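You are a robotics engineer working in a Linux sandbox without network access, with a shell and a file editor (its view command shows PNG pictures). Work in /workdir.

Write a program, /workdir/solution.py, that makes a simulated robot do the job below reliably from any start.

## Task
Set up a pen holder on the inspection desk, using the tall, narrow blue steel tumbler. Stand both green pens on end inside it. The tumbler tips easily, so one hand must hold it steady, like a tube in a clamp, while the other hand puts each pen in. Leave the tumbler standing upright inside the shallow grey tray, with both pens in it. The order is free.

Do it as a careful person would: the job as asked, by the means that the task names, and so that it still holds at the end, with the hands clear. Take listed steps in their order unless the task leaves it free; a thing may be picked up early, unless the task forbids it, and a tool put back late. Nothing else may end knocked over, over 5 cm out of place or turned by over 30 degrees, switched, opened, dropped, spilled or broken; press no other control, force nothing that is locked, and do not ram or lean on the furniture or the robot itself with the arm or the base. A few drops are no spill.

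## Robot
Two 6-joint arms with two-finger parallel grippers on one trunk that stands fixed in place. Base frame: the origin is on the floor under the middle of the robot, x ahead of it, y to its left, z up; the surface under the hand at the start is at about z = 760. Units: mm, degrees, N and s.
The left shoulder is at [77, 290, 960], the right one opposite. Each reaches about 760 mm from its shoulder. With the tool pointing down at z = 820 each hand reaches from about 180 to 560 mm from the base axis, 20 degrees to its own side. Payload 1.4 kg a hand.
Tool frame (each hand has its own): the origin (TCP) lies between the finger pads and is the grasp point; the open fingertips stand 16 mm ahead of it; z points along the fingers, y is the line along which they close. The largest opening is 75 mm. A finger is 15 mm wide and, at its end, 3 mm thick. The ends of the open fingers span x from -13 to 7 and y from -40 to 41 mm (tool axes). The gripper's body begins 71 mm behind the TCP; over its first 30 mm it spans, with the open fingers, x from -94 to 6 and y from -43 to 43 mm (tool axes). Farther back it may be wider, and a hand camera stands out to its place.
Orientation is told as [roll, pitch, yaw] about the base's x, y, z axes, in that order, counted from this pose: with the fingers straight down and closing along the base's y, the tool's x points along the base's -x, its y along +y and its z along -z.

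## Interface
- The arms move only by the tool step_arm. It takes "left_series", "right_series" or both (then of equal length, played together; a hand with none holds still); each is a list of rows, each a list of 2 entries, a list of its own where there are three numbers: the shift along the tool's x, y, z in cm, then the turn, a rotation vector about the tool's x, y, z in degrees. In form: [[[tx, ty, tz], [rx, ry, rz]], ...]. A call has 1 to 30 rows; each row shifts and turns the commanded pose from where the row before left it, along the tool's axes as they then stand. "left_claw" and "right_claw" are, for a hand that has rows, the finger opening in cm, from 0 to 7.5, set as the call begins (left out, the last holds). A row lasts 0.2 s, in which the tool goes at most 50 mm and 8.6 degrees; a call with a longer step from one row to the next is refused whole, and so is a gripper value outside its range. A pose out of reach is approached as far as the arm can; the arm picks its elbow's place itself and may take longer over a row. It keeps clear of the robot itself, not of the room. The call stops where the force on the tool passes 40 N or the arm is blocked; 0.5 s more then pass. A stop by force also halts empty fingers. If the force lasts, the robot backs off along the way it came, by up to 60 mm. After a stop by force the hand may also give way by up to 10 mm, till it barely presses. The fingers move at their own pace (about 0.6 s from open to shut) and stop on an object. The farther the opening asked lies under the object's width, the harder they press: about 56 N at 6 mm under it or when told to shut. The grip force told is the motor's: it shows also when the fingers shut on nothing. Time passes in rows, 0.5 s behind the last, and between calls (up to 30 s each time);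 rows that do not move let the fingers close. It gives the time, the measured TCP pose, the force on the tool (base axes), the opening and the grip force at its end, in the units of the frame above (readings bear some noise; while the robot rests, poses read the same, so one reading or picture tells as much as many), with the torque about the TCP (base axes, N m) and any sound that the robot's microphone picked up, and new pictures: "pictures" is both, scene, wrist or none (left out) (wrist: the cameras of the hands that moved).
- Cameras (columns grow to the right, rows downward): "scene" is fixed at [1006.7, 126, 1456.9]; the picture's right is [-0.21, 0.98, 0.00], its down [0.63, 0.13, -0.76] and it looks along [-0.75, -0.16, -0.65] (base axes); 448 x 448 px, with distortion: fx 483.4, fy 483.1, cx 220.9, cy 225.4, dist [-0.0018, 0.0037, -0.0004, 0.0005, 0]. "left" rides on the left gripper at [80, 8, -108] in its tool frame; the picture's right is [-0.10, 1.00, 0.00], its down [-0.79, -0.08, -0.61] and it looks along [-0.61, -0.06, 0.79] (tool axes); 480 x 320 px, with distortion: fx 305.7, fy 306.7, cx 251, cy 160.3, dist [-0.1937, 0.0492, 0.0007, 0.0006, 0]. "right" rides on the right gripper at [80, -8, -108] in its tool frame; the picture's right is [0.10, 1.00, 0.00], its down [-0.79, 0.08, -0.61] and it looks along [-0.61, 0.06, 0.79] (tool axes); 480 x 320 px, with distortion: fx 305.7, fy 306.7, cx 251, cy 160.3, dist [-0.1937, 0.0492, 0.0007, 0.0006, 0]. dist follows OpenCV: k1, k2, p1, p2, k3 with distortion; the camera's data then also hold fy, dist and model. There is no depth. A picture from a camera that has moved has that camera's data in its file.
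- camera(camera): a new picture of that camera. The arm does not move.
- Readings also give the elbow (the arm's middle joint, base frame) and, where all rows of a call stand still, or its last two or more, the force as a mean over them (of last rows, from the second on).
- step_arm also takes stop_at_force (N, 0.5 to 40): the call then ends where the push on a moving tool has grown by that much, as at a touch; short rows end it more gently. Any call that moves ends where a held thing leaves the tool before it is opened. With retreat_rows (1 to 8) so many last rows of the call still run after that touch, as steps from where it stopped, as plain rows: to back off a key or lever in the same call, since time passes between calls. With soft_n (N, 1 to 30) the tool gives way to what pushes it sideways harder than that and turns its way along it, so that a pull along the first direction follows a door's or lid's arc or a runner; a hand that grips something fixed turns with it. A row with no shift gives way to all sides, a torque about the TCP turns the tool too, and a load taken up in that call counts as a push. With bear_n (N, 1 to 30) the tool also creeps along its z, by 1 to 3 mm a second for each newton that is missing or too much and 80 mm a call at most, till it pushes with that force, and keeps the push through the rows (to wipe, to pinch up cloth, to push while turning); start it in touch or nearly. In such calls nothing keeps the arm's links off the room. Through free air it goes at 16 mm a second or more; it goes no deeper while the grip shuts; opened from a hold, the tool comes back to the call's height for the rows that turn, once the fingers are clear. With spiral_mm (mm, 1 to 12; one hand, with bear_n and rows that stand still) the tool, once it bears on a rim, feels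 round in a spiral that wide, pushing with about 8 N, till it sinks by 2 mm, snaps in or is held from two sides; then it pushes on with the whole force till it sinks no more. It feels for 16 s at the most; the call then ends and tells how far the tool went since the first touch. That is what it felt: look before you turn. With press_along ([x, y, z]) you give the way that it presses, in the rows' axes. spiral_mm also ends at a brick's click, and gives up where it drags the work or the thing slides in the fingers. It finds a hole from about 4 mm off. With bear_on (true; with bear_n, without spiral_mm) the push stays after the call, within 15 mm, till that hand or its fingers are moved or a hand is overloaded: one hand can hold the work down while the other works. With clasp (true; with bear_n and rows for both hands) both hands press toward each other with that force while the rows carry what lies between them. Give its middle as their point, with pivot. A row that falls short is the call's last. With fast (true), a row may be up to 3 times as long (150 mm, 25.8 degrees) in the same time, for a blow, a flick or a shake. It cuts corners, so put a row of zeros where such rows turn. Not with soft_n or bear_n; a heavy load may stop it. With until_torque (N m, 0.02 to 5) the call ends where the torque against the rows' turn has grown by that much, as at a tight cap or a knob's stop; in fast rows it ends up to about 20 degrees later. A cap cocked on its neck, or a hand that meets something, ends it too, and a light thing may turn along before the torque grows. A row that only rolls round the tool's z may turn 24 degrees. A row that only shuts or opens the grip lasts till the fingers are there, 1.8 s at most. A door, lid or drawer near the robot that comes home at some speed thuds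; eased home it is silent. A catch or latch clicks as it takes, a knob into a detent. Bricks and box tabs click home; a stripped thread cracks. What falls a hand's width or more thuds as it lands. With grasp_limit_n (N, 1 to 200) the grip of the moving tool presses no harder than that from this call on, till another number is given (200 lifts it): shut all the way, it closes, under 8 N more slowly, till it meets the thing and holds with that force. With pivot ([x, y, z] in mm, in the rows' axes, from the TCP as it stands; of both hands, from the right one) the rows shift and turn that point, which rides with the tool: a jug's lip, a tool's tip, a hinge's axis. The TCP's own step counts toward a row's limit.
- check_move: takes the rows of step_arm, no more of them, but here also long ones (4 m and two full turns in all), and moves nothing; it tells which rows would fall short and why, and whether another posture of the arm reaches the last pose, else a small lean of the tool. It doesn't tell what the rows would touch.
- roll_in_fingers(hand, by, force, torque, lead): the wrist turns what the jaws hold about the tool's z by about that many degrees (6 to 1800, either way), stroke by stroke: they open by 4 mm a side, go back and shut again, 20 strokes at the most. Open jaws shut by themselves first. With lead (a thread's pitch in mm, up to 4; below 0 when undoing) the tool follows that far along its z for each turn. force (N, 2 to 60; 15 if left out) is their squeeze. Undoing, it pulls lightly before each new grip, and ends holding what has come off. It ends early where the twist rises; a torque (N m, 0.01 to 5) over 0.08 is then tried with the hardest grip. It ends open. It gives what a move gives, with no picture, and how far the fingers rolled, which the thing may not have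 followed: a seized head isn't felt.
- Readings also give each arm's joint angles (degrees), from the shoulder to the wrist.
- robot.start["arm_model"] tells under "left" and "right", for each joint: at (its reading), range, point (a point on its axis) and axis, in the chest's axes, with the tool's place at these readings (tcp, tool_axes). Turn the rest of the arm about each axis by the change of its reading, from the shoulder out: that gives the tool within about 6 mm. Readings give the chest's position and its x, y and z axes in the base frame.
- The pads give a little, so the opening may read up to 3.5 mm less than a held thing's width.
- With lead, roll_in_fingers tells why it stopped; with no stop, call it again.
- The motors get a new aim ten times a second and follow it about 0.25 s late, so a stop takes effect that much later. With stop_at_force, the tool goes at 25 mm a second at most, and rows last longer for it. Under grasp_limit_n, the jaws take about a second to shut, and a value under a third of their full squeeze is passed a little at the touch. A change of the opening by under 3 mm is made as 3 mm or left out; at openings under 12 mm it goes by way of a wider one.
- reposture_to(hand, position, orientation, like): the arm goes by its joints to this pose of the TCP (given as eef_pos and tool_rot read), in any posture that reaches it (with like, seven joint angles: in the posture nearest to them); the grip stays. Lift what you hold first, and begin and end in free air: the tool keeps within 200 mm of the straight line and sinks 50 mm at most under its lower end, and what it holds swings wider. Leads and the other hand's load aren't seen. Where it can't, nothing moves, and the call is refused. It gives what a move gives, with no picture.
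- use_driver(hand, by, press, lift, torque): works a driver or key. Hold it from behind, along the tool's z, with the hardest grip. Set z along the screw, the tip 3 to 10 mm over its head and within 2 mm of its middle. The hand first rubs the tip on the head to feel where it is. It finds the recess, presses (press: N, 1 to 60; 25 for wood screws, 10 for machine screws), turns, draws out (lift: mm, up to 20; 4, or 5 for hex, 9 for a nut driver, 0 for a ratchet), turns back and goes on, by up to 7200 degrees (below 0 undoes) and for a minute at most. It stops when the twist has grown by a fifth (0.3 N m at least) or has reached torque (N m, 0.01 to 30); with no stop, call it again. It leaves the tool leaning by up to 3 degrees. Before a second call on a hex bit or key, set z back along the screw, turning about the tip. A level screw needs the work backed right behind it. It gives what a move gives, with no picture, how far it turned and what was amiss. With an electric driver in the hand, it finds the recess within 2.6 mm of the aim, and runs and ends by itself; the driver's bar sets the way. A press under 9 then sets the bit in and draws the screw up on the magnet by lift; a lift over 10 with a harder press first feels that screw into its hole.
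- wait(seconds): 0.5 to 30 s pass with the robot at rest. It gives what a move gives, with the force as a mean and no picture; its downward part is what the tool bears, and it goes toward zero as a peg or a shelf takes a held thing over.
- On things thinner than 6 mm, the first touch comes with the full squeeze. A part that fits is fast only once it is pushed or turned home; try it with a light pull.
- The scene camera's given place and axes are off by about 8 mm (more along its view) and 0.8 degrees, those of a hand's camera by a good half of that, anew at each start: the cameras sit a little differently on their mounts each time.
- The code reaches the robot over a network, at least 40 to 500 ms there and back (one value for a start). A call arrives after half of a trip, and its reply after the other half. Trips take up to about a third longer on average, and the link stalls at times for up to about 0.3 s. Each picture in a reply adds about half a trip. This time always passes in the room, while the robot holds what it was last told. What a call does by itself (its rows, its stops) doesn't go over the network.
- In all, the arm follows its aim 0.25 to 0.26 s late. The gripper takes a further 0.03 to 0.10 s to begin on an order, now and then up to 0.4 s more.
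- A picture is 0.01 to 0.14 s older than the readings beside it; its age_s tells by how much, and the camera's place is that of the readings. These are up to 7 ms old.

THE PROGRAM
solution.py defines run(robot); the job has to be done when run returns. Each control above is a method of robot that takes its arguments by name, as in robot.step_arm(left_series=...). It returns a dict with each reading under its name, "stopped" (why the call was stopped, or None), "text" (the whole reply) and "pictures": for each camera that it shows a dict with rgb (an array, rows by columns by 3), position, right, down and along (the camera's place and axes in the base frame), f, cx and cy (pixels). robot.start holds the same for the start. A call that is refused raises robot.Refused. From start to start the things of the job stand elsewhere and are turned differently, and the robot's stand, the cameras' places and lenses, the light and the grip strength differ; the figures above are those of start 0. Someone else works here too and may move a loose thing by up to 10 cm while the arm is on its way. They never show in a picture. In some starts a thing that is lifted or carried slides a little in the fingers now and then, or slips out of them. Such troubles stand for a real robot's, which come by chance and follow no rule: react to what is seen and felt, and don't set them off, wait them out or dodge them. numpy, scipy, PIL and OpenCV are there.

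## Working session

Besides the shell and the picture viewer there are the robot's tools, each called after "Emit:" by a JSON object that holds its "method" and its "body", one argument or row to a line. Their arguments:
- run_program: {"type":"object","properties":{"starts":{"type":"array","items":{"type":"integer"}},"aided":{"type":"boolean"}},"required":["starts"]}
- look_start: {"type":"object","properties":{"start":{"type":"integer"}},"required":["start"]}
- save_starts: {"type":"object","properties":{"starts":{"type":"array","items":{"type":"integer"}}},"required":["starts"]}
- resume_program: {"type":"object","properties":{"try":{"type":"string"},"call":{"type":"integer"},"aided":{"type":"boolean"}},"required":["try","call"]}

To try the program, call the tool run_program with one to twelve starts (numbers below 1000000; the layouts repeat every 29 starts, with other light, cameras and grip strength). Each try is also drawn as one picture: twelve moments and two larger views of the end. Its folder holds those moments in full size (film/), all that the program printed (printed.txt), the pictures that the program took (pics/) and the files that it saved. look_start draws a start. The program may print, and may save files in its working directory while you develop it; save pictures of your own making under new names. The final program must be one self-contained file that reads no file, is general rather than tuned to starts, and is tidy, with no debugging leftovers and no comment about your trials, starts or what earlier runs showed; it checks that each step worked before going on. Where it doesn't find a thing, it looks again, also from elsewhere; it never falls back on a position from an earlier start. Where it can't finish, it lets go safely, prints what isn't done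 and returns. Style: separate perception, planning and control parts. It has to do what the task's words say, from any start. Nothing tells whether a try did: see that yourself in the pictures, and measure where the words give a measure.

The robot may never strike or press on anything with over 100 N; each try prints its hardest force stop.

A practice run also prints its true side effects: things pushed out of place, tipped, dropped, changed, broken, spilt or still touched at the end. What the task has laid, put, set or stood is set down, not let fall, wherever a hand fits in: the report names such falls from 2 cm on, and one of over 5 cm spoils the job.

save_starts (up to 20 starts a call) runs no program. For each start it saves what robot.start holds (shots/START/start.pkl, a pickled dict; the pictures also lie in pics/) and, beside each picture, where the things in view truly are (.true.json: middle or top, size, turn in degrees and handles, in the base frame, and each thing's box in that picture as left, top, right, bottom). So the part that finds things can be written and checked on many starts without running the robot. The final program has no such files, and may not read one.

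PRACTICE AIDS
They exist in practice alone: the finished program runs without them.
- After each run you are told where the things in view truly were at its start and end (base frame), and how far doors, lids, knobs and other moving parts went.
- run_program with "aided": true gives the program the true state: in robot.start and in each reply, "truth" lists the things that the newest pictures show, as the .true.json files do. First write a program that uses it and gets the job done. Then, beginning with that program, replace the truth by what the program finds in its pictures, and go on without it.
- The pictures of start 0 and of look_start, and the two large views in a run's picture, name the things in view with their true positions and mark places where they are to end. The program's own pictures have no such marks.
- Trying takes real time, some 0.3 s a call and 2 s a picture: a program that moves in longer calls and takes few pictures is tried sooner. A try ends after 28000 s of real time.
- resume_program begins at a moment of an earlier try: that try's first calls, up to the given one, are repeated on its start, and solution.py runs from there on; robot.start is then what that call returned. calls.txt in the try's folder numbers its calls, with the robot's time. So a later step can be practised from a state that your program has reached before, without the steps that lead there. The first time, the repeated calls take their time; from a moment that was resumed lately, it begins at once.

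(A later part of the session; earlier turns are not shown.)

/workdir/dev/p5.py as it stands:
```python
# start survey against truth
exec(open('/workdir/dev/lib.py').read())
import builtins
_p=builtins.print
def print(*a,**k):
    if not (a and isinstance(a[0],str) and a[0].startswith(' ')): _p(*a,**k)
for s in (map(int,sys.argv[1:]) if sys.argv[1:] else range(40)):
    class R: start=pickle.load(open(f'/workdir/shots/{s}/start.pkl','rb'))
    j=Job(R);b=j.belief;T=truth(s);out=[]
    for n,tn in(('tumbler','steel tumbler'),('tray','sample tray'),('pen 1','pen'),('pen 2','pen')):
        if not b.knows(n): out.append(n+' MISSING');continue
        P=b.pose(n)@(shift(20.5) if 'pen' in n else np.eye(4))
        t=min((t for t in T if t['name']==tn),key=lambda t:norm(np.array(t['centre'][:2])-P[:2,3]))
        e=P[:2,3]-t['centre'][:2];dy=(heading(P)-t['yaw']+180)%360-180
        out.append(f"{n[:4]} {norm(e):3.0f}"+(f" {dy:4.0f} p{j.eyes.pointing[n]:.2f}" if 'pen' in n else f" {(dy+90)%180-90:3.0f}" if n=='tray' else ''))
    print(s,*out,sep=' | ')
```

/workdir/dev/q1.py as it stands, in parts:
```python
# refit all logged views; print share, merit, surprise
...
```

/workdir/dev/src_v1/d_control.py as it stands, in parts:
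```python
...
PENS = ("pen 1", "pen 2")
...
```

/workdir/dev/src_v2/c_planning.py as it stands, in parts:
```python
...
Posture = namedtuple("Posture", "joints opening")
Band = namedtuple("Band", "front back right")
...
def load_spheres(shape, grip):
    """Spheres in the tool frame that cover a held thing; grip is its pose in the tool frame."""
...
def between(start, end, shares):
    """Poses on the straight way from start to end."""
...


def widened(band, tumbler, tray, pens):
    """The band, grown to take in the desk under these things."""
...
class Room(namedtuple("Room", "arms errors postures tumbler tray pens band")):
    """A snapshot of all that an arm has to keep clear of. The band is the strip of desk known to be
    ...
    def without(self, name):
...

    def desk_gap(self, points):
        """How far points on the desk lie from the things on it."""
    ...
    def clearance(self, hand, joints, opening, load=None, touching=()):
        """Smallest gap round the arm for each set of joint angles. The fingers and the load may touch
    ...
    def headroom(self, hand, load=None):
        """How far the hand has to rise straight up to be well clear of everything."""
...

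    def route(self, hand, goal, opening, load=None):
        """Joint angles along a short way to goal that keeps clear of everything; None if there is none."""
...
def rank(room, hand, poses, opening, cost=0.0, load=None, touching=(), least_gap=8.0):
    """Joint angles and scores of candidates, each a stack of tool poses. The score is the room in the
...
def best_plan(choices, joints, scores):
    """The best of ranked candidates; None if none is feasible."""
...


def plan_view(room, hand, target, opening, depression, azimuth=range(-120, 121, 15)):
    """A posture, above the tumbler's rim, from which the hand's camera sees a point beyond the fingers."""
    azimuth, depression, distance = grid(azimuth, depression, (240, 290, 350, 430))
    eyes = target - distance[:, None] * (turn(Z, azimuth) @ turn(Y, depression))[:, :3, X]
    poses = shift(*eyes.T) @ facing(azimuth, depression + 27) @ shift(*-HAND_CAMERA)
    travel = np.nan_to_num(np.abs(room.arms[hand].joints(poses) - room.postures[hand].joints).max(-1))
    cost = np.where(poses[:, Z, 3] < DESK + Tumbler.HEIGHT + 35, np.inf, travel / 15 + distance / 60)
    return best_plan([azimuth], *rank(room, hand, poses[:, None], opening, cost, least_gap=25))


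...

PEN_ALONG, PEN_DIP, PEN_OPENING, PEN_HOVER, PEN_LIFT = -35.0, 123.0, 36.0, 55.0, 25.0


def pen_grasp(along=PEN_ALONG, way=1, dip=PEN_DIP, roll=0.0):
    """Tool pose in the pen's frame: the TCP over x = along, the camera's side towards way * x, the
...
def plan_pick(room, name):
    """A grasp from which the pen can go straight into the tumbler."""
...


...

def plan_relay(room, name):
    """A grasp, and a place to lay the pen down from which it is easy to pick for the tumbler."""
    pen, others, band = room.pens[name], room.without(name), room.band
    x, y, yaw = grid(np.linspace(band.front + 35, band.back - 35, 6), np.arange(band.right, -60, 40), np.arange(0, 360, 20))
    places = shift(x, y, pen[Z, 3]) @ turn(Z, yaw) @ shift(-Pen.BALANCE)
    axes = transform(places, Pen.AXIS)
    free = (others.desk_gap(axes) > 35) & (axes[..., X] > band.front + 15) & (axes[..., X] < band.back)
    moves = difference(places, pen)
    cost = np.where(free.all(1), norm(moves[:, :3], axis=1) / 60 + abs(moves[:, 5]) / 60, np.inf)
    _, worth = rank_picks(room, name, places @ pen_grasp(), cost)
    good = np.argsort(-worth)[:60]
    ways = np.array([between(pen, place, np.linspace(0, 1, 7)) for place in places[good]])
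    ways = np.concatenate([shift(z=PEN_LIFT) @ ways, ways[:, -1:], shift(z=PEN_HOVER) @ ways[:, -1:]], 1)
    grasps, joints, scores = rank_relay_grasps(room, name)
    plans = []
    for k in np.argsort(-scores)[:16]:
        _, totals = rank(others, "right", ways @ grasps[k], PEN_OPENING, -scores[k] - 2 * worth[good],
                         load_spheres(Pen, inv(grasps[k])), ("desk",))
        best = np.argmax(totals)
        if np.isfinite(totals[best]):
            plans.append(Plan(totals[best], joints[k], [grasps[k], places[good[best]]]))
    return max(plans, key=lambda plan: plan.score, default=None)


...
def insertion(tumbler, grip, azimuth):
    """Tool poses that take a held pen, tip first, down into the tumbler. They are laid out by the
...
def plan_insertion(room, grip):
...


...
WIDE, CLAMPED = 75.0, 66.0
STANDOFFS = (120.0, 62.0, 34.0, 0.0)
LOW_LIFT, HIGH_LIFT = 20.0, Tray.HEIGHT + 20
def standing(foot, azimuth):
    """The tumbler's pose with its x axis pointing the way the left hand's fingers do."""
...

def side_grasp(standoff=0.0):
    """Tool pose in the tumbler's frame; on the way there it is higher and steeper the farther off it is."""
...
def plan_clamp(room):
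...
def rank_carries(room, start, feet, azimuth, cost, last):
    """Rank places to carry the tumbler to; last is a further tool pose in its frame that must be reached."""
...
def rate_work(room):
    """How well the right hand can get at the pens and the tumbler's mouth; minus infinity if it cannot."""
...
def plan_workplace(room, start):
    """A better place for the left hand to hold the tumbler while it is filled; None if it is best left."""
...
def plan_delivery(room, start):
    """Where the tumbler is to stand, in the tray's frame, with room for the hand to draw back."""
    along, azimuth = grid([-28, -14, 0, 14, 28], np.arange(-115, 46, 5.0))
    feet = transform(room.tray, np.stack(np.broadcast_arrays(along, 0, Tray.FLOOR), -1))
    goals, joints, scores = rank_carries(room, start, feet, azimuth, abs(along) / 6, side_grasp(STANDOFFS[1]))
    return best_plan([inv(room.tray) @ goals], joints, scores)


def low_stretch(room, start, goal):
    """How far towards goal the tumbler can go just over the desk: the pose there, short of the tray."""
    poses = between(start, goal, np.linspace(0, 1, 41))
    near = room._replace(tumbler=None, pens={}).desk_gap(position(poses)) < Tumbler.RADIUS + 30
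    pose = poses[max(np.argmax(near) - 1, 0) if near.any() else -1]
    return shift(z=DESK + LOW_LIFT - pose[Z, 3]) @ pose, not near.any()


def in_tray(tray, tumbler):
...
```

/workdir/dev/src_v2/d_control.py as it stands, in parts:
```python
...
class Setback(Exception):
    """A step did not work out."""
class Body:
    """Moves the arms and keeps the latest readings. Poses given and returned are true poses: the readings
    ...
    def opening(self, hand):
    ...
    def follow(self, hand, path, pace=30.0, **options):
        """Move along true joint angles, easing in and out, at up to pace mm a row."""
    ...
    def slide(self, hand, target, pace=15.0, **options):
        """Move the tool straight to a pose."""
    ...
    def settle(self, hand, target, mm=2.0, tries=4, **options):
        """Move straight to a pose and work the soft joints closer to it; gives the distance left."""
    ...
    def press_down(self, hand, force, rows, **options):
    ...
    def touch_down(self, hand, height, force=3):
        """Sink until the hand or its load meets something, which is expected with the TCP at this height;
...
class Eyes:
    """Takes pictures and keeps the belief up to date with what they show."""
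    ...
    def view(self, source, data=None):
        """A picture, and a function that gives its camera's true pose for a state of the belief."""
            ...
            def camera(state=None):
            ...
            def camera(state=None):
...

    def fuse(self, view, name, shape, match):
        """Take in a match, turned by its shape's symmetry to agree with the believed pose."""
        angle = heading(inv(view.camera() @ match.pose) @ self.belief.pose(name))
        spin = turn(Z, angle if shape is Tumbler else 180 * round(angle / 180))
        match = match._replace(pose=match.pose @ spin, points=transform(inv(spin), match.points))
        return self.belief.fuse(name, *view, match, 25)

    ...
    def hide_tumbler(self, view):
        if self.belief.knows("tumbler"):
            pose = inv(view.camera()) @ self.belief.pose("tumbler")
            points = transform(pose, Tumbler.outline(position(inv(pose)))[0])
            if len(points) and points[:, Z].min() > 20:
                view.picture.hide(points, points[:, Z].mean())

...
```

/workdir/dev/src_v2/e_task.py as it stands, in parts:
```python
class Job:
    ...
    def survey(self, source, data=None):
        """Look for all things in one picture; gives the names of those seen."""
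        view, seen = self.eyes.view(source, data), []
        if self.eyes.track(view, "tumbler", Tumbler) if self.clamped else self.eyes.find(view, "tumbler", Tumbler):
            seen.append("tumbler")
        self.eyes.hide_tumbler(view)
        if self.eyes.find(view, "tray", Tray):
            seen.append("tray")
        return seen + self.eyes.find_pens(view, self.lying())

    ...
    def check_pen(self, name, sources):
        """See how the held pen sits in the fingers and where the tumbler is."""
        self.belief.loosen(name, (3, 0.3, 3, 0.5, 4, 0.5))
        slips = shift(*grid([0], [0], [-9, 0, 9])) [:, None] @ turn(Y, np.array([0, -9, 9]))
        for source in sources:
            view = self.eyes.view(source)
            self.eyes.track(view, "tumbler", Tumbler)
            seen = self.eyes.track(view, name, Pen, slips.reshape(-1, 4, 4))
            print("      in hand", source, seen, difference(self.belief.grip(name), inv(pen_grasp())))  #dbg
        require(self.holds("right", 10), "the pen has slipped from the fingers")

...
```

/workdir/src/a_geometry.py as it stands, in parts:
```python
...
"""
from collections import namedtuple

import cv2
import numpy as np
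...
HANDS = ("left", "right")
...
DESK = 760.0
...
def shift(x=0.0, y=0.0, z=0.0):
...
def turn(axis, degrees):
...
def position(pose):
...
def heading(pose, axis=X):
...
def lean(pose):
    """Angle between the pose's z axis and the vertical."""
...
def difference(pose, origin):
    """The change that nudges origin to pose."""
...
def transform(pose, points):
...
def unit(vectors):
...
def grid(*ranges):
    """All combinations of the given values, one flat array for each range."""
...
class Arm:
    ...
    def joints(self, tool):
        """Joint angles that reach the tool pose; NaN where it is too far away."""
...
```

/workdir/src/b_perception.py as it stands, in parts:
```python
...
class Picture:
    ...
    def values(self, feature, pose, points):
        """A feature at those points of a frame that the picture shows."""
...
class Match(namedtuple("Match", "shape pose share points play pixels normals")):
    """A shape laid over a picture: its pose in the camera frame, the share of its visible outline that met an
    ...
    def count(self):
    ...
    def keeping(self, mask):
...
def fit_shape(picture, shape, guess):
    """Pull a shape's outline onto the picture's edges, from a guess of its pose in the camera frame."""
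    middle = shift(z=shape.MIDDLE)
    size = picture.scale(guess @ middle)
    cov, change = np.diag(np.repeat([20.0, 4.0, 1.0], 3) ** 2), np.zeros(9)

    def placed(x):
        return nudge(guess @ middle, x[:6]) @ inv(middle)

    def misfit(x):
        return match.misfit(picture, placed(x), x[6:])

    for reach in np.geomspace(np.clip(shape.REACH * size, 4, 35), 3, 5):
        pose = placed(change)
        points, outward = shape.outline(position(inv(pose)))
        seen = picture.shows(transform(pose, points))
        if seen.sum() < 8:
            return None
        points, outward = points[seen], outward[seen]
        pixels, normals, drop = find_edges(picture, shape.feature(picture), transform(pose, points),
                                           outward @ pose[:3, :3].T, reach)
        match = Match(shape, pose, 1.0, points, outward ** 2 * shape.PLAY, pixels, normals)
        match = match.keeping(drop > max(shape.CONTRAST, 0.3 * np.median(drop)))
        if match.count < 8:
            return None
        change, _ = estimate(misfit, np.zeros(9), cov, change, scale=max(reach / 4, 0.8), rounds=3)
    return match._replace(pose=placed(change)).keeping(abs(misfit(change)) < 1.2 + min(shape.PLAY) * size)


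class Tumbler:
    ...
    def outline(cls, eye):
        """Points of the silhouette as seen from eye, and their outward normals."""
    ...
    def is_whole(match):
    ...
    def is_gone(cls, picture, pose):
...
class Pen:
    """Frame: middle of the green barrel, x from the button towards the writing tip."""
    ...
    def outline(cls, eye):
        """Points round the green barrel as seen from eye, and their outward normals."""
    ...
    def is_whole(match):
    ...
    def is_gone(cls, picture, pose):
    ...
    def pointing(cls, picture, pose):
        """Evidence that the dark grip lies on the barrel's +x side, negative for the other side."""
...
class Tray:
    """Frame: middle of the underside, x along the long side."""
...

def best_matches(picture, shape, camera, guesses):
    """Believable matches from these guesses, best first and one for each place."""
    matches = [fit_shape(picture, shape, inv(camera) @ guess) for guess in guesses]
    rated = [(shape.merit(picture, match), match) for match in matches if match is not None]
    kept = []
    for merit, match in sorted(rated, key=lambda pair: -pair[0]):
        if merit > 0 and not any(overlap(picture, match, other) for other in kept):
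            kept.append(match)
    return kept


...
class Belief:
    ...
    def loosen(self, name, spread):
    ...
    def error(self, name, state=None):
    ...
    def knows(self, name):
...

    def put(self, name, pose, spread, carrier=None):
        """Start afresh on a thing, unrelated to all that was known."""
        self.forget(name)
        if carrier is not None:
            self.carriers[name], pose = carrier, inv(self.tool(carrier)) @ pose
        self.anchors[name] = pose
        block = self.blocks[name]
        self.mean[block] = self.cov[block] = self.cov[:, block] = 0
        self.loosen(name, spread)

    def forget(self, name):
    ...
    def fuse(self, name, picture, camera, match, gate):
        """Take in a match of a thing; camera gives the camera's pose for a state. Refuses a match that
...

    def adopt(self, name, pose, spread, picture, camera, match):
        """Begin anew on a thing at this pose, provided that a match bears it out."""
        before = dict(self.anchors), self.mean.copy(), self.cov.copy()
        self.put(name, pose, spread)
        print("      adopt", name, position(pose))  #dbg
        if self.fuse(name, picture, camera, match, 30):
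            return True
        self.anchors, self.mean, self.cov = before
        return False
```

View /workdir/pics/m1.png

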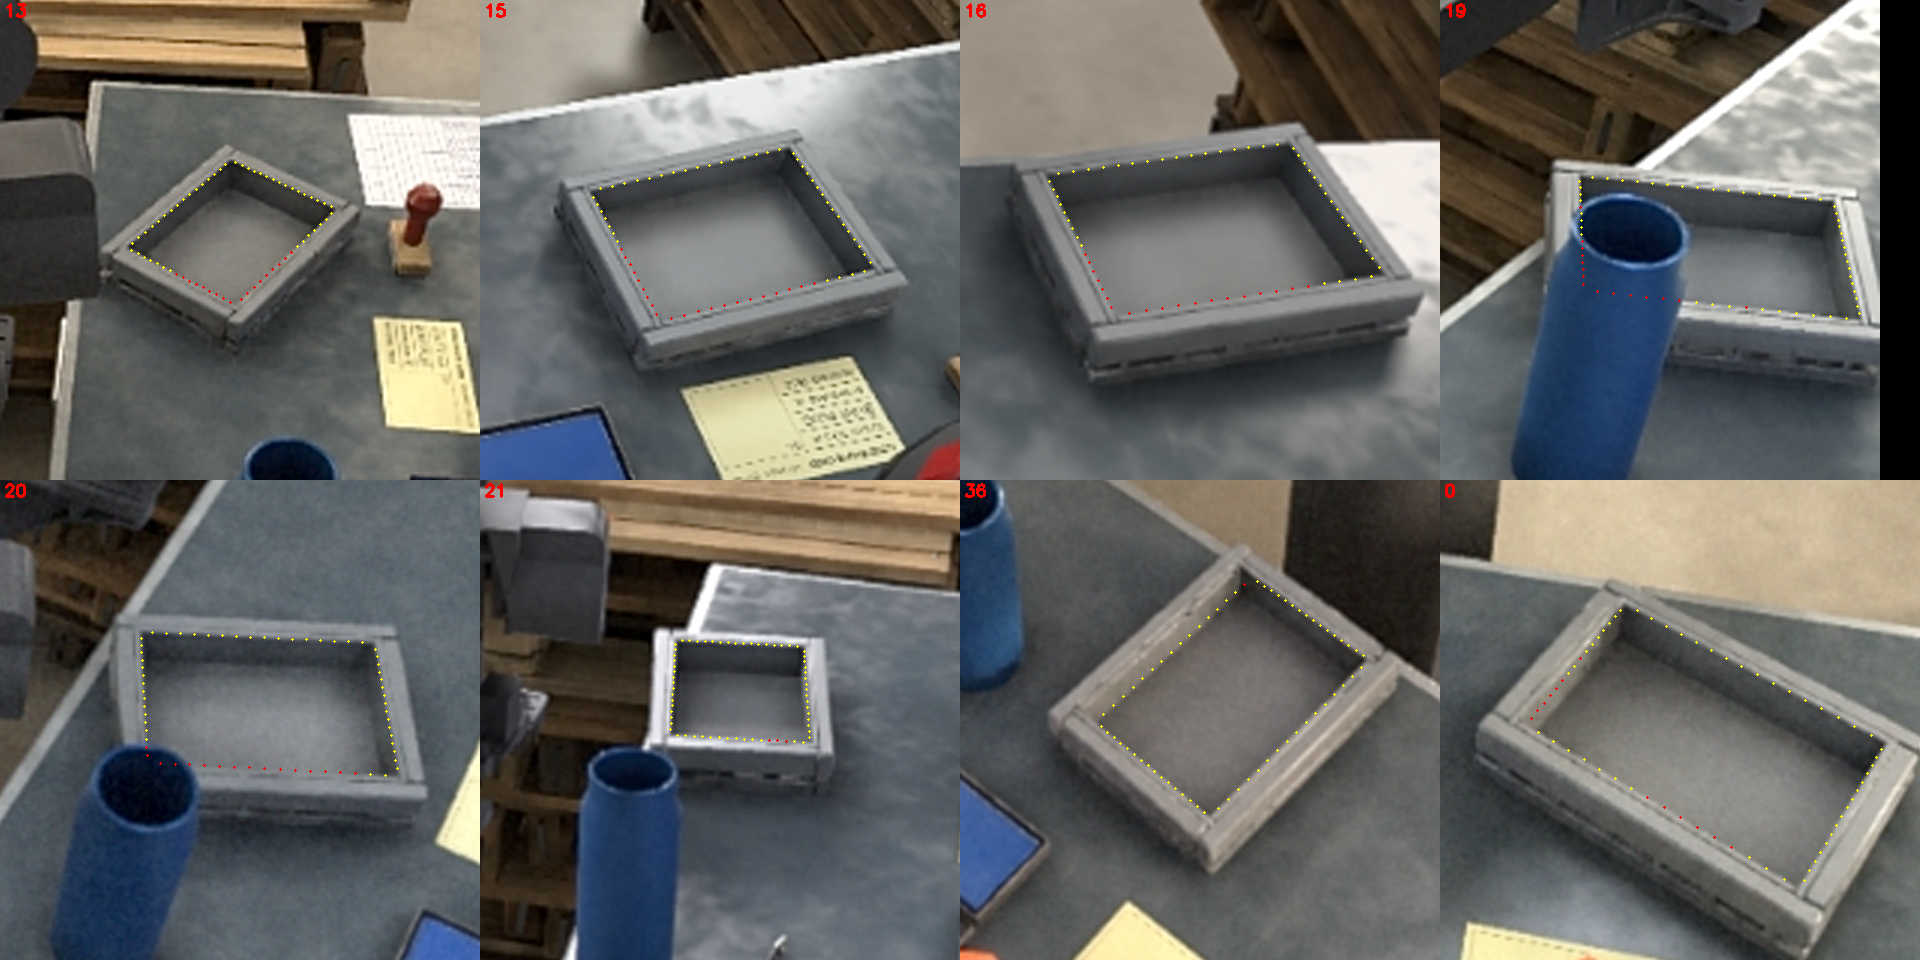

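```bash
cd /workdir && python3 - <<'EOF'
def rep(a,b,n=1):
    global s
    assert s.count(a)>=1,a
    if n==1: assert s.count(a)==1,a
    s=s.replace(a,b)
p='src/b_perception.py';s=open(p).read()
rep('''        match = Match(shape, pose, 1.0, points, outward ** 2 * shape.PLAY, pixels, normals)
        match = match.keeping(drop > max(shape.CONTRAST, 0.3 * np.median(drop)))
''','''        match = Match(shape, pose, 1.0, points, outward ** 2 * shape.PLAY, pixels, normals)
        match = match.keeping(drop > shape.CONTRAST)
''')
rep('''    def put(self, name, pose, spread, carrier=None):''','''    def doubt(self, name, camera):
        """How many mm a thing may well lie to the side of where a camera is believed to see it."""
        def place(state):
            return position(inv(camera(state)) @ self.pose(name, state))

        here = place(self.mean)
        slope = np.cross([place(self.mean + step) - here for step in np.eye(len(self.mean))], unit(here))
        return np.sqrt(np.trace(slope.T @ self.cov @ slope))

    def put(self, name, pose, spread, carrier=None):''')
open(p,'w').write(s)
p='src/d_control.py';s=open(p).read()
a=s.index('    def fuse(self, view, name, shape, match):')
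s=s[:a]+'''    def fuse(self, view, name, match):
        """Take in a match, turned by its shape's symmetry to agree with the believed pose."""
        angle = heading(inv(view.camera() @ match.pose) @ self.belief.pose(name))
        spin = turn(Z, angle if match.shape is Tumbler else 180 * round(angle / 180))
        match = match._replace(pose=match.pose @ spin, points=transform(inv(spin), match.points))
        return self.belief.fuse(name, *view, match, 25)

    def resting_pose(self, view, match):
        """Where a matched thing is, given that it rests on the desk or in the tray."""
        seen = view.camera() @ match.pose
        height, tray = DESK + match.shape.REST, self.belief.pose("tray")
        sight = position(seen) - position(view.camera())

        def at(level):
            x, y, _ = position(seen) + sight * np.clip((level - seen[Z, 3]) / sight[Z], -0.2, 0.2)
            return shift(x, y, level) @ turn(Z, heading(seen))

        raised = at(height + Tray.FLOOR)
        return raised if match.shape is Tumbler and tray is not None and in_tray(tray, raised) else at(height)

    def adopt(self, view, name, match):
        """Begin anew on a thing that rests where a match shows it."""
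        return match.shape.is_whole(match) and self.belief.adopt(name, self.resting_pose(view, match), *view, match)

    def track(self, view, name, offsets=(np.eye(4),)):
        """Confirm a thing near where it is believed to be."""
        guesses = self.belief.pose(name) @ np.array(offsets)
        matches = best_matches(view.picture, SHAPES[name], view.camera(), guesses)
        return bool(matches) and self.fuse(view, name, matches[0])

    def find(self, view, name):
        """Look for the tumbler or the tray: first where it is believed to be, then all over the desk."""
        known, shape = self.belief.knows(name), SHAPES[name]
        if known and self.track(view, name):
            return True
        for match in best_matches(view.picture, shape, view.camera(), shape.guesses(view.picture, view.camera())):
            if (known and self.fuse(view, name, match)) or self.adopt(view, name, match):
                return True
        if known and self.misses(view, name):
            self.belief.forget(name)
        return False

    def misses(self, view, name):
        """Whether a picture plainly shows that a thing is not where it is believed to be."""
        pose = inv(view.camera()) @ self.belief.pose(name)
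        gone = SHAPES[name].is_gone(view.picture, pose)
        print("      gone?", name, gone, round(self.belief.doubt(name, view.camera), 1))  #dbg
        return gone and self.belief.doubt(name, view.camera) < SHAPES[name].RADIUS + 4

    def hide(self, view, name):
        """Mark what lies behind the tumbler or a pen as hidden."""
        if self.belief.knows(name):
            pose = inv(view.camera()) @ self.belief.pose(name)
            points = transform(pose, SHAPES[name].outline(position(inv(pose)))[0])
            if len(points) and points[:, Z].min() > 20:
                view.picture.hide(points, points[:, Z].mean())

    def find_pens(self, view, names):
        """Match the pens that lie on the desk in a picture to these names; gives the names that were seen."""
        picture, belief, seen, strangers = view.picture, self.belief, [], []

        def nearest_unseen(match):
            place = position(self.resting_pose(view, match))
            return min(((norm(position(belief.pose(name)) - place), name)
                        for name in names if name not in seen and belief.knows(name)), default=(np.inf, None))

        guesses = Pen.guesses(picture, view.camera()) + [belief.pose(name) for name in names if belief.knows(name)]
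        for match in sorted(best_matches(picture, Pen, view.camera(), guesses), key=lambda one: nearest_unseen(one)[0]):
            distance, name = nearest_unseen(match)
            if distance < 200 and self.fuse(view, name, match):
                seen.append(name)
            else:
                strangers.append(match)
        missed = [name for name in names if name not in seen and belief.knows(name) and self.misses(view, name)]
        for match in strangers:
            distance, name = nearest_unseen(match)
            vacant = [other for other in names if other not in seen and (other in missed or not belief.knows(other))]
            if distance > 30 and vacant and name not in vacant:
                distance, name = 0, vacant[0]
            if (distance < 130 or name in vacant) and self.adopt(view, name, match):
                seen.append(name)
                self.pointing[name] = 0
        for name in missed:
            if name not in seen:
                belief.forget(name)
        for name in seen:
            self.note_pointing(view, name)
        return seen

    def note_pointing(self, view, name):
        """Add up the evidence for which way a pen points, and turn it round if that is the likelier way."""
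        evidence = self.pointing[name] + Pen.pointing(view.picture, inv(view.camera()) @ self.belief.pose(name))
        print("      pointing", name, round(self.pointing[name], 2), round(evidence, 2))  #dbg
        if evidence < 0:
            self.belief.anchors[name] = self.belief.anchors[name] @ turn(Z, 180)
        self.pointing[name] = min(abs(evidence), 0.5)
'''
open(p,'w').write(s)
p='src/b_perception.py';s=open(p).read()
rep('''    def adopt(self, name, pose, spread, picture, camera, match):''','''    def adopt(self, name, pose, picture, camera, match):''')
rep('''        self.put(name, pose, spread)
        print("      adopt"''','''        self.put(name, pose, match.shape.SPREAD)
        print("      adopt"''')
rep('''def best_matches(''','''SHAPES = {"tumbler": Tumbler, "tray": Tray, **dict.fromkeys(PENS, Pen)}


def best_matches(''')
open(p,'w').write(s)
p='src/e_task.py';s=open(p).read()
s=s.replace('"tumbler", Tumbler)','"tumbler")').replace('"tray", Tray)','"tray")').replace('self.eyes.hide_tumbler(view)','self.eyes.hide(view, "tumbler")').replace('name, Pen, slips','name, slips')
open(p,'w').write(s)
EOF
python3 dev/q1.py 008_start0 | grep -v tumbler | awk '{printf "%s %s %s %s %s; ",$1,$6,$11,$13,$14}'; echo; python3 dev/p5.py | awk '/MISS|-1[0-9][0-9]| 1[0-9][0-9]|p0.0|  [2-9][0-9] /'
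```

```text
5 0.30 1.00/36 2 ; 5 0.22 0.92/33 8 ; 18 0.25 0.95/19 3 ; 18 0.30 1.00/36 5 ; 22 0.30 1.00/28 4 ; 22 0.30 1.00/31 5 ; 27 0.16 0.86/31 2 ; 27 0.30 1.00/26 3 ; 40 0.05 0.81/29 4 ; 43 0.27 0.97/35 4 ; 47 0.27 0.97/35 5 ; 51 0.30 1.00/30 4 ; 56 0.19 0.89/24 5 ; 67 -0.13 0.57/16 36 REFUSED; 70 -0.21 0.67/20 17 ; 77 -1.00 0.33/9 11 ; 83 0.30 1.00/36 4 ; 87 0.30 1.00/36 2 ; 91 0.27 0.97/35 2 ; 106 0.27 0.97/35 6 ; 109 0.30 1.00/36 7 ; 113 0.27 0.97/35 5 ; 116 0.27 0.97/35 7 ; 120 0.30 1.00/28 6 ; 125 0.27 0.97/35 5 ; 129 0.27 0.97/35 6 ; 134 0.27 0.97/29 5 ; 139 0.26 0.96/26 4 ; 150 0.03 0.73/22 13 ; 153 -0.29 0.59/17 13 ; 158 -1.00 0.20/6 19 ; 
19 | tumb   3 | tray MISSING | pen    4    0 p0.26 | pen    1   -1 p0.50
21 | tumb   4 | tray MISSING | pen    6   -2 p0.13 | pen    9   -0 p0.12
25 | tumb   9 | tray   5   1 | pen   11    1 p0.50 | pen   11   -1 p0.06
32 | tumb   1 | tray   4   1 | pen    5    0 p0.24 | pen    7   -1 p0.03
36 | tumb   5 | tray MISSING | pen    4    1 p0.31 | pen    5   -0 p0.26
```

```bash
cd /workdir && cat > src/e_task.py <<'EOF'
def require(outcome, trouble):
    if not outcome:
        raise Setback(trouble)
    return outcome


class Job:
    """The steps of the job. Each checks its own outcome and raises Setback where it failed."""

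    PARK = np.array([-15, 0, 95, 60, 90, 0.0])
    LOOKOUTS = (("left", 250), ("left", 0), ("right", -200), ("right", 50), ("right", -400), ("right", 250))
    MOST_STEPS, MOST_SETBACKS = 60, 16

    def __init__(self, robot):
        self.body = Body(robot)
        self.eyes, self.belief = Eyes(self.body), self.body.belief
        self.loose = list(PENS)
        self.relaid = None
        self.clamped = False
        self.footing = None
        self.band = Band(np.inf, -np.inf, np.inf)
        for source in ("scene",) + HANDS:
            self.survey(source, robot.start["pictures"][source])

    # ---- Looking

    def lying(self):
        return [name for name in self.loose if name not in self.belief.carriers]

    def held_pen(self):
        return next((name for name in self.loose if name in self.belief.carriers), None)

    def unknown(self, names):
        return [name for name in names if not self.belief.knows(name)]

    def survey(self, source, data=None):
        """Look for all things in one picture; gives the names of those seen."""
        eyes, seen = self.eyes, []
        view = eyes.view(source, data)
        look_for_tumbler = eyes.track if self.clamped else eyes.find
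        if look_for_tumbler(view, "tumbler"):
            seen.append("tumbler")
        eyes.hide(view, "tumbler")
        if eyes.find(view, "tray"):
            seen.append("tray")
        return seen + eyes.find_pens(view, self.lying())

    def search(self, names):
        """Look from one place after another until all these things have been seen afresh."""
        missing = set(names) - set(self.survey("scene"))
        first = "right" if missing & set(PENS) else "left"
        for hand, y in sorted(self.LOOKOUTS, key=lambda lookout: lookout[0] != first):
            if missing and not (hand == "left" and self.clamped):
                if hand == "left" or not self.clamped:
                    self.park(HANDS[hand == "left"])
                room = self.room()
                target = np.array([np.clip((room.band.front + room.band.back) / 2, 350, 550), y, DESK])
                plan = plan_view(room, hand, target, WIDE, (40, 55, 70))
                if plan is not None:
                    self.go(hand, plan.joints[0], WIDE)
                    missing -= set(self.survey(hand) + self.survey("scene"))
        return not missing

    def room(self):
        belief = self.belief
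        tumbler = None if "tumbler" in belief.carriers else belief.pose("tumbler")
        pens = {name: belief.pose(name) for name in self.lying() if belief.knows(name)}
        self.band = widened(self.band, tumbler, belief.pose("tray"), pens.values())
        postures = {hand: Posture(belief.joints(hand), self.body.opening(hand)) for hand in HANDS}
        return Room(self.body.arms, {hand: belief.error(hand) for hand in HANDS}, postures, tumbler,
                    belief.pose("tray"), pens, self.band if np.isfinite(self.band.back) else Band(250, 650, -400))

    # ---- Getting about

    def go(self, hand, joints, opening, load=None):
        """Move through free air to a posture; with a load the grip stays as it is."""
        path = self.room().route(hand, joints, opening, load)
        require(path is not None, f"there is no clear way for the {hand} arm")
        self.body.follow(hand, path[1:], opening=opening if load is None else None)

    def park(self, hand):
        if np.abs(self.belief.joints(hand) - self.PARK).max() > 10:
            self.go(hand, self.PARK, PEN_OPENING)

    def rise(self, hand, mm):
        self.body.slide(hand, shift(z=mm) @ self.body.tool(hand))

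    def holds_tumbler(self):
        return abs(self.body.opening("left") - CLAMPED) < 5

    def holds_pen(self):
        return abs(self.body.opening("right") - 2 * Pen.RADIUS) < 5

    # ---- The tumbler

    def clamp(self):
        """Close the left hand round the standing tumbler."""
        body, belief, eyes = self.body, self.belief, self.eyes
        self.park("right")
        plan = require(plan_clamp(self.room()), "the left hand cannot get round the tumbler")
        middle = position(belief.pose("tumbler")) + [0, 0, 100]
        lookout = plan_view(self.room(), "left", middle, WIDE, (30, 40, 50), plan.choice[0] + np.arange(-30, 31, 10))
        if lookout is not None:
            self.go("left", lookout.joints[0], WIDE)
            require("tumbler" in self.survey("left"), "the left hand does not see the tumbler")
            plan = require(plan_clamp(self.room()), "the left hand cannot get round the tumbler")
        self.go("left", plan.joints[0], WIDE)

        def target(standoff):
            return standing(position(belief.pose("tumbler")), plan.choice[0]) @ side_grasp(standoff)

        for standoff, tolerance in zip(STANDOFFS, (15, 5, 2.5)):
            for _ in range(3):
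                body.settle("left", target(standoff), tolerance / 2)
                belief.loosen("tumbler", (2, 2, 0, 0, 0, 0))
                require(eyes.find(eyes.view("left"), "tumbler"), "the tumbler is out of sight")
                offset = norm(position(target(standoff)) - position(body.tool("left")))
                require(offset < 20 + tolerance, "the tumbler has been moved")
                if offset < tolerance:
                    break
        require(body.settle("left", target(0), tries=2, pace=8) < 8, "the left hand is held up")
        require(not eyes.misses(eyes.view("left"), "tumbler"), "the tumbler is not between the fingers")
        body.grip("left", 0, 6, grasp_limit_n=12)
        require(self.holds_tumbler(), "the left hand missed the tumbler")
        body.grip("left", 0, 2, grasp_limit_n=200)
        belief.loosen("tumbler", (2, 2, 0, 0.7, 0.7, 0))
        self.clamped, self.footing = True, self.held_pose()

    def held_pose(self):
        """The clamped tumbler's pose, upright and turned with the hand."""
        return standing(position(self.belief.pose("tumbler")), heading(self.body.tool("left"), Z))

    def bring(self, pose, mm=3.0):
        """Move the carried tumbler to a pose."""
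        self.body.settle("left", pose @ inv(self.belief.grip("tumbler")), mm, 3, pace=12)
        require(self.holds_tumbler(), "the tumbler has slipped from the fingers")

    def check_tumbler(self):
        """See how the carried tumbler sits in the fingers and what is round it."""
        for spread in (1, 4):
            self.belief.loosen("tumbler", spread * np.array([3, 1, 3, 1, 2, 1]))
            seen = self.survey("scene")
            print("      carried", seen, position(self.belief.pose("tumbler")), lean(self.belief.pose("tumbler")))  #dbg
            if "tumbler" in seen:
                break

    def carry(self, goal):
        """Carry the tumbler low over the desk, higher over the tray's rim, and stand it at goal()."""
        belief = self.belief
        if "tumbler" not in belief.carriers:
            belief.put("tumbler", self.held_pose(), (2, 2, 2, 1, 1, 1), "left")

        def at_height(pose, height):
            return shift(z=DESK + height - pose[Z, 3]) @ pose

        def travel(way_point, height, mm):
            """Get high enough first, then go across."""
            if belief.pose("tumbler")[Z, 3] < DESK + height - 6:
                self.bring(at_height(self.held_pose(), height), 5)
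            self.bring(at_height(way_point, height), mm)
            self.check_tumbler()

        planned = goal()
        halt, all_the_way = low_stretch(self.room(), self.held_pose(), planned)
        height = LOW_LIFT if all_the_way else HIGH_LIFT
        if norm((position(halt) - position(self.held_pose()))[:2]) > 10:
            travel(halt, LOW_LIFT, 5)
        for _ in range(3):
            require(norm(position(goal()) - position(planned)) < 30, "the tray has been moved")
            if norm(difference(at_height(goal(), height), belief.pose("tumbler")) * [1, 1, 0.5, 2, 2, 0]) < 7:
                break
            travel(goal(), height, 3)
        self.stand(goal())

    def stand(self, pose):
        """Lower the carried tumbler until it stands."""
        body, belief = self.body, self.belief
        self.bring(shift(z=10) @ pose)
        height = body.touch_down("left", (pose @ inv(belief.grip("tumbler")))[Z, 3])
        require(height < 18, "the tumbler came down on something")
        x, y, _ = position(belief.pose("tumbler"))
        belief.put("tumbler", shift(x, y, pose[Z, 3]), (5, 5, 0.5, 1, 1, 0.1))
        self.footing = self.held_pose()

    def unclamp(self):
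        """Open the left hand and draw it back from the tumbler."""
        self.body.grip("left", WIDE)
        self.clamped = False
        tool = self.body.tool("left")
        away = turn(Z, heading(tool, Z)) @ [-70, 0, 10, 0]
        self.body.slide("left", shift(*away[:3]) @ tool, pace=8)

    def deliver(self):
        """Stand the filled tumbler in the tray and let go."""
        belief = self.belief
        self.park("right")
        self.search(["tray"])
        require(belief.knows("tray"), "the tray was not found")
        self.park("right")
        if "tumbler" in belief.carriers or not in_tray(belief.pose("tray"), belief.pose("tumbler")):
            plan = require(plan_delivery(self.room(), self.held_pose()), "the tray is out of reach")
            along, azimuth = plan.choice
            self.carry(lambda: standing(position(belief.pose("tray") @ shift(along, 0, Tray.FLOOR)), azimuth))
        self.unclamp()
        self.park("left")

    def delivered(self):
        self.search(["tumbler", "tray"])
        tray, tumbler = self.belief.pose("tray"), self.belief.pose("tumbler")
        return tray is not None and tumbler is not None and in_tray(tray, tumbler)

    # ---- The pens

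    def pick(self, name, plan, lift):
        """Close the right hand on a lying pen and lift it."""
        body, belief, eyes = self.body, self.belief, self.eyes
        grasp = plan.choice[0]
        self.go("right", plan.joints[0], PEN_OPENING)

        def look(height):
            """How far the hand is to the side of its place over the pen."""
            belief.loosen(name, (2, 2, 0, 0, 0, 1.5))
            view = eyes.view("right")
            eyes.hide(view, "tumbler")
            if name not in eyes.find_pens(view, self.lying()):
                belief.forget(name)
                raise Setback("the pen is not where it was")
            offset = difference(inv(belief.pose(name)) @ body.tool("right"), shift(z=height) @ grasp)
            print("      offset", height, offset)  #dbg
            require(norm(offset[:2]) < 30 and norm(offset[3:]) < 15, "the pen has been moved")
            return norm(offset[:2])

        for height, tolerance in ((PEN_HOVER, 12), (20, 5)):
            for _ in range(3):
                body.settle("right", shift(z=height) @ belief.pose(name) @ grasp, tolerance / 2, 3)
                if look(height) < tolerance:
                    break
        body.settle("right", shift(z=9) @ belief.pose(name) @ grasp, 1.5, 3)
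        require(body.touch_down("right", (belief.pose(name) @ grasp)[Z, 3]) < 9, "the fingers came down on something")
        require(look(0) < 8, "the fingers came down beside their place")
        along = position(inv(belief.pose(name)) @ body.tool("right"))[X] - grasp[X, 3]
        body.press_down("right", 2, 7, opening=0, grasp_limit_n=22)
        require(self.holds_pen(), "the fingers missed the pen")
        belief.put(name, body.tool("right") @ inv(shift(along) @ grasp), (3, 1, 3, 1, 2, 1), "right")
        self.rise("right", lift)
        require(self.holds_pen(), "the pen has slipped from the fingers")

    def lay_down(self, name, place):
        """Move the held pen just over the desk to a place, and let go of it there."""
        body, belief = self.body, self.belief
        tool = inv(belief.grip(name))
        way = between(belief.pose(name), shift(z=PEN_LIFT) @ place, np.linspace(0.05, 1, 20)) @ tool
        body.follow("right", body.arms["right"].joints(way), 18)
        body.settle("right", shift(z=10) @ place @ tool, 3, 2)
        body.touch_down("right", (place @ tool)[Z, 3], 2)
        pen = belief.pose(name)
        belief.put(name, shift(*position(pen)[:2], DESK + Pen.REST) @ turn(Z, heading(pen)), (8, 8, 0.5, 0.1, 0.1, 6))
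        body.grip("right", PEN_OPENING)
        self.rise("right", PEN_HOVER + 10)

    def put_back(self, name):
        """Lay down a pen that sits badly in the fingers."""
        grip = self.belief.grip(name)
        plan = require(plan_put_back(self.room(), grip), "there is no place to lay the pen down")
        self.go("right", plan.joints[0], 2 * Pen.RADIUS, load_spheres(Pen, grip))
        self.lay_down(name, plan.choice[0])

    def fetch(self):
        """Take up a pen for the tumbler, or else move a pen or the tumbler so that this can be done."""
        self.survey("scene")
        room = self.room()
        require(room.pens, "the pen is not where it was")
        workplace = plan_workplace(room, self.held_pose()) if rate_work(room) < -20 * (1 + len(room.pens)) else None
        if workplace is not None:
            print("  workplace", position(workplace), heading(workplace))  #dbg
            self.park("right")
            self.footing = workplace
            self.carry(lambda: workplace)
            return
        name, plan = best_of({name: plan_pick(room, name) for name in room.pens})
        if plan is None or (plan.score < -18 and name != self.relaid):
            other, relay = best_of({name: plan_relay(room, name) for name in room.pens})
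            if relay is not None:
                print("  relay", other, relay.score, position(room.pens[other]), position(relay.choice[1]), heading(relay.choice[1]))  #dbg
                self.pick(other, relay, PEN_LIFT)
                self.lay_down(other, relay.choice[1])
                self.relaid = other
                return
        require(plan, "no pen is within reach")
        print("  pick", name, plan.score, position(room.pens[name]), heading(room.pens[name]))  #dbg
        self.pick(name, plan, PEN_HOVER)

    def check_pen(self, name):
        """See how the held pen sits in the fingers and where the tumbler is; whether the pen was seen."""
        require(self.holds_pen(), "the pen has slipped from the fingers")
        belief, eyes, sightings = self.belief, self.eyes, []
        belief.loosen(name, (4, 0.3, 4, 0.5, 5, 0.5))
        for source in ("right", "scene"):
            view = eyes.view(source)
            hidden = view.picture.free_depth.copy()
            eyes.hide(view, name)
            eyes.track(view, "tumbler")
            view.picture.free_depth = hidden
            eyes.hide(view, "tumbler")
            sightings.append(eyes.track(view, name, PEN_SLIDES))
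            P = belief.pose(name)  #dbg
            print("      in hand", source, sightings[-1], difference(belief.grip(name), inv(pen_grasp())), position(P @ shift(20.5)), round(heading(P)), P[:3, 0] * 100)  #dbg
        return any(sightings)

    def check_mouth(self, name):
        """See where the tumbler is from the hand that holds a pen in it."""
        view = self.eyes.view("right")
        self.eyes.hide(view, name)
        self.eyes.track(view, "tumbler")
        require(self.holds_pen(), "the pen has slipped from the fingers")

    def insert(self, name):
        """Lower the held pen into the clamped tumbler as far as the fingers go, and let go of it."""
        body, belief = self.body, self.belief
        plan = plan_insertion(self.room(), belief.grip(name)) if self.clamped else None
        if plan is None:
            self.put_back(name)
            return

        def stages():
            return insertion(belief.pose("tumbler"), belief.grip(name), plan.choice[0])

        self.go("right", plan.joints[0], 2 * Pen.RADIUS, load_spheres(Pen, belief.grip(name)))
        self.check_pen(name)
        body.slide("right", stages().raised, 20)
        for _ in range(3):
            body.settle("right", stages().over, 3, 3)
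            self.check_pen(name)
            if norm(position(stages().over) - position(body.tool("right"))) < 6:
                break
        require(self.holds_tumbler(), "the left hand has lost the tumbler")
        require(body.settle("right", stages().entering, 5, 1, pace=10) < 15, "the pen does not go in")
        self.check_pen(name)
        require(body.settle("right", stages().entered, 3, 3, pace=12) < 10, "the pen does not go in")
        self.check_mouth(name)
        body.settle("right", shift(z=30) @ stages().home, 1.5, 3, pace=8)
        self.check_mouth(name)
        body.settle("right", shift(z=20) @ stages().home, 1.5, 3, pace=8)
        depth = body.settle("right", stages().home, 2, 2, pace=6)
        print("      home", difference(stages().home, body.tool("right")))  #dbg
        self.eyes.view("right")  #dbg
        require(depth < 12 and self.holds_pen(), "the fingers do not go into the tumbler")
        body.grip("right", 18)
        self.loose.remove(name)
        belief.forget(name)
        self.rise("right", 70)
        self.peek()  #dbg

    def peek(self):  #dbg
        mouth = position(self.belief.pose("tumbler")) + [0, 0, 180]  #dbg
        for dep in (86, 80, 72):  #dbg
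            plan = plan_view(self.room(), "right", mouth, PEN_OPENING, (dep,))  #dbg
            if plan is not None:  #dbg
                print("  peek", dep, plan.score)  #dbg
                self.go("right", plan.joints[0], PEN_OPENING)  #dbg
                self.eyes.track(self.eyes.view("right"), "tumbler")  #dbg
                break  #dbg

    # ---- The whole job

    def advance(self):
        """Do the next step; True once the job is done."""
        if self.held_pen():
            self.insert(self.held_pen())
        elif self.unknown(["tumbler"]):
            require(self.search(["tumbler"]), "the tumbler was not found standing")
        elif self.loose and "tumbler" in self.belief.carriers:
            self.carry(lambda: self.footing)
        elif self.loose and self.unknown(self.loose) == self.loose:
            require(self.search(self.loose[:1]), "a pen was not found")
        elif self.clamped and self.loose:
            self.fetch()
        elif self.clamped:
            self.deliver()
        elif self.loose or not self.delivered():
            require(self.belief.knows("tumbler"), "the tumbler is not where it was")
            self.clamp()
        else:
            for hand in HANDS:
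                self.park(hand)
            return True
        return False

    def recover(self):
        """After a setback: note what the hands still hold, get them clear, and look again."""
        body, belief = self.body, self.belief
        with suppress(Setback):
            body.grip("right", None, 2)
        if self.held_pen() and not self.holds_pen():
            belief.forget(self.held_pen())
        if self.clamped and not self.holds_tumbler():
            self.clamped = False
            belief.put("tumbler", shift(*position(belief.pose("tumbler"))[:2], DESK), (15, 15, 4, 0.1, 0.1, 0.1))
        load = load_spheres(Pen, belief.grip(self.held_pen())) if self.held_pen() else None
        with suppress(Setback):
            if load is None and body.opening("right") < 16:
                body.grip("right", 18)
            self.rise("right", self.room().headroom("right", load))
        with suppress(Setback):
            if not self.clamped and self.room().clearance("left", belief.joints("left"), WIDE) < 15:
                self.unclamp()
        self.survey("scene")

    def work(self):
        """Go on from step to step; whether the job got done."""
        setbacks = 0
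        with suppress(Setback):
            if self.unknown(SHAPES):
                self.search(self.unknown(SHAPES))
        for _ in range(self.MOST_STEPS):
            try:
                if self.advance():
                    return True
            except Setback as trouble:
                print(f"Setback: {trouble}.")
                self.recover()
                setbacks += 1
                if setbacks == self.MOST_SETBACKS:
                    break
        return False

    def let_go(self):
        """Set down whatever the hands hold and get them clear."""
        if self.held_pen():
            with suppress(Setback):
                self.put_back(self.held_pen())
        if "tumbler" in self.belief.carriers:
            with suppress(Setback):
                self.carry(lambda: self.footing)
        with suppress(Setback):
            self.park("right")
        with suppress(Setback):
            if self.clamped:
                self.unclamp()
            self.park("left")

    def left_undone(self):
        tray, tumbler = self.belief.pose("tray"), self.belief.pose("tumbler")
        undone = [f"{name} is not in the tumbler" for name in self.loose]
        if tray is None or tumbler is None or not in_tray(tray, tumbler):
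            undone.append("the tumbler does not stand in the tray")
        return undone or ["the end state could not be confirmed"]


def run(robot):
    job = Job(robot)
    if job.work():
        print("Done: both pens stand in the tumbler, and the tumbler stands in the tray.")
    else:
        job.let_go()
        print(f"Not done: {'; '.join(job.left_undone())}.")
EOF
python3 - <<'EOF'
def rep(a,b,n=1):
    global s
    assert s.count(a)>=1,a
    if n==1: assert s.count(a)==1,a
    s=s.replace(a,b)
p='/workdir/src/a_geometry.py';s=open(p).read()
rep("from collections import namedtuple\n","from collections import namedtuple\nfrom contextlib import suppress\n")
open(p,'w').write(s)
p='/workdir/src/c_planning.py';s=open(p).read()
rep('''def plan_view(''','''def best_of(plans):
    """The name and plan with the best score among named plans; both None if there is no plan."""
    feasible = [(name, plan) for name, plan in plans.items() if plan is not None]
    return max(feasible, key=lambda pair: pair[1].score, default=(None, None))


def plan_view(''')
rep('''def plan_relay(room, name):
    """A grasp, and a place to lay the pen down from which it is easy to pick for the tumbler."""
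    pen, others, band = room.pens[name], room.without(name), room.band
    x, y, yaw = grid(np.linspace(band.front + 35, band.back - 35, 6), np.arange(band.right, -60, 40), np.arange(0, 360, 20))
    places = shift(x, y, pen[Z, 3]) @ turn(Z, yaw) @ shift(-Pen.BALANCE)
    axes = transform(places, Pen.AXIS)
    free = (others.desk_gap(axes) > 35) & (axes[..., X] > band.front + 15) & (axes[..., X] < band.back)
    moves = difference(places, pen)
    cost = np.where(free.all(1), norm(moves[:, :3], axis=1) / 60 + abs(moves[:, 5]) / 60, np.inf)
''','''def pen_places(room):
    """Poses of a pen lying on the desk before the right arm, and a cost that is infinite where one is not free."""
    front, back, right = room.band
    x, y, yaw = grid(np.linspace(front + 35, back - 35, 6), np.arange(right, -60, 40), np.arange(0, 360, 20))
    places = shift(x, y, DESK + Pen.REST) @ turn(Z, yaw) @ shift(-Pen.BALANCE)
    axes = transform(places, Pen.AXIS)
    free = (room.desk_gap(axes) > 35) & (axes[..., X] > front + 15) & (axes[..., X] < back)
    return places, np.where(free.all(1), 0, np.inf)


def plan_put_back(room, grip):
    """A place at which to lay down the pen as it is held."""
    places, cost = pen_places(room)
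    poses = shift(z=np.array([PEN_HOVER, PEN_LIFT, 0])) @ (places @ inv(grip))[:, None]
    return best_plan([places], *rank(room, "right", poses, PEN_OPENING, cost, touching=("desk",)))


def plan_relay(room, name):
    """A grasp, and a place to lay the pen down from which it is easy to pick for the tumbler."""
    pen, others = room.pens[name], room.without(name)
    places, cost = pen_places(others)
    moves = difference(places, pen)
    cost = cost + norm(moves[:, :3], axis=1) / 60 + abs(moves[:, 5]) / 60
''')
rep('''PEN_ALONG, PEN_DIP, PEN_OPENING, PEN_HOVER, PEN_LIFT = -35.0, 123.0, 36.0, 55.0, 25.0
''','''PEN_ALONG, PEN_DIP, PEN_OPENING, PEN_HOVER, PEN_LIFT = -35.0, 123.0, 36.0, 55.0, 25.0
PEN_SLIDES = np.array([shift(PEN_ALONG + along) @ turn(Y, pivot) @ shift(-PEN_ALONG)
                       for along, pivot in zip(*grid([0, -10, 10], [0, -8, 8, -16, 16]))])
''')
rep('''    """Where the tumbler is to stand, in the tray's frame, with room for the hand to draw back."""''','''    """How far along the tray and at what azimuth the tumbler is to stand, with room for the hand to draw back."""''')
rep('''    goals, joints, scores = rank_carries(room, start, feet, azimuth, abs(along) / 6, side_grasp(STANDOFFS[1]))
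    return best_plan([inv(room.tray) @ goals], joints, scores)''','''    _, joints, scores = rank_carries(room, start, feet, azimuth, abs(along) / 6, side_grasp(STANDOFFS[1]))
    return best_plan([along, azimuth], joints, scores)''')
rep('''    pose = poses[max(np.argmax(near) - 1, 0) if near.any() else -1]
    return shift(z=DESK + LOW_LIFT - pose[Z, 3]) @ pose, not near.any()''','''    return poses[max(np.argmax(near) - 1, 0) if near.any() else -1], not near.any()''')
open(p,'w').write(s)
EOF
python3 build.py dev
```

```text
1841 lines
```

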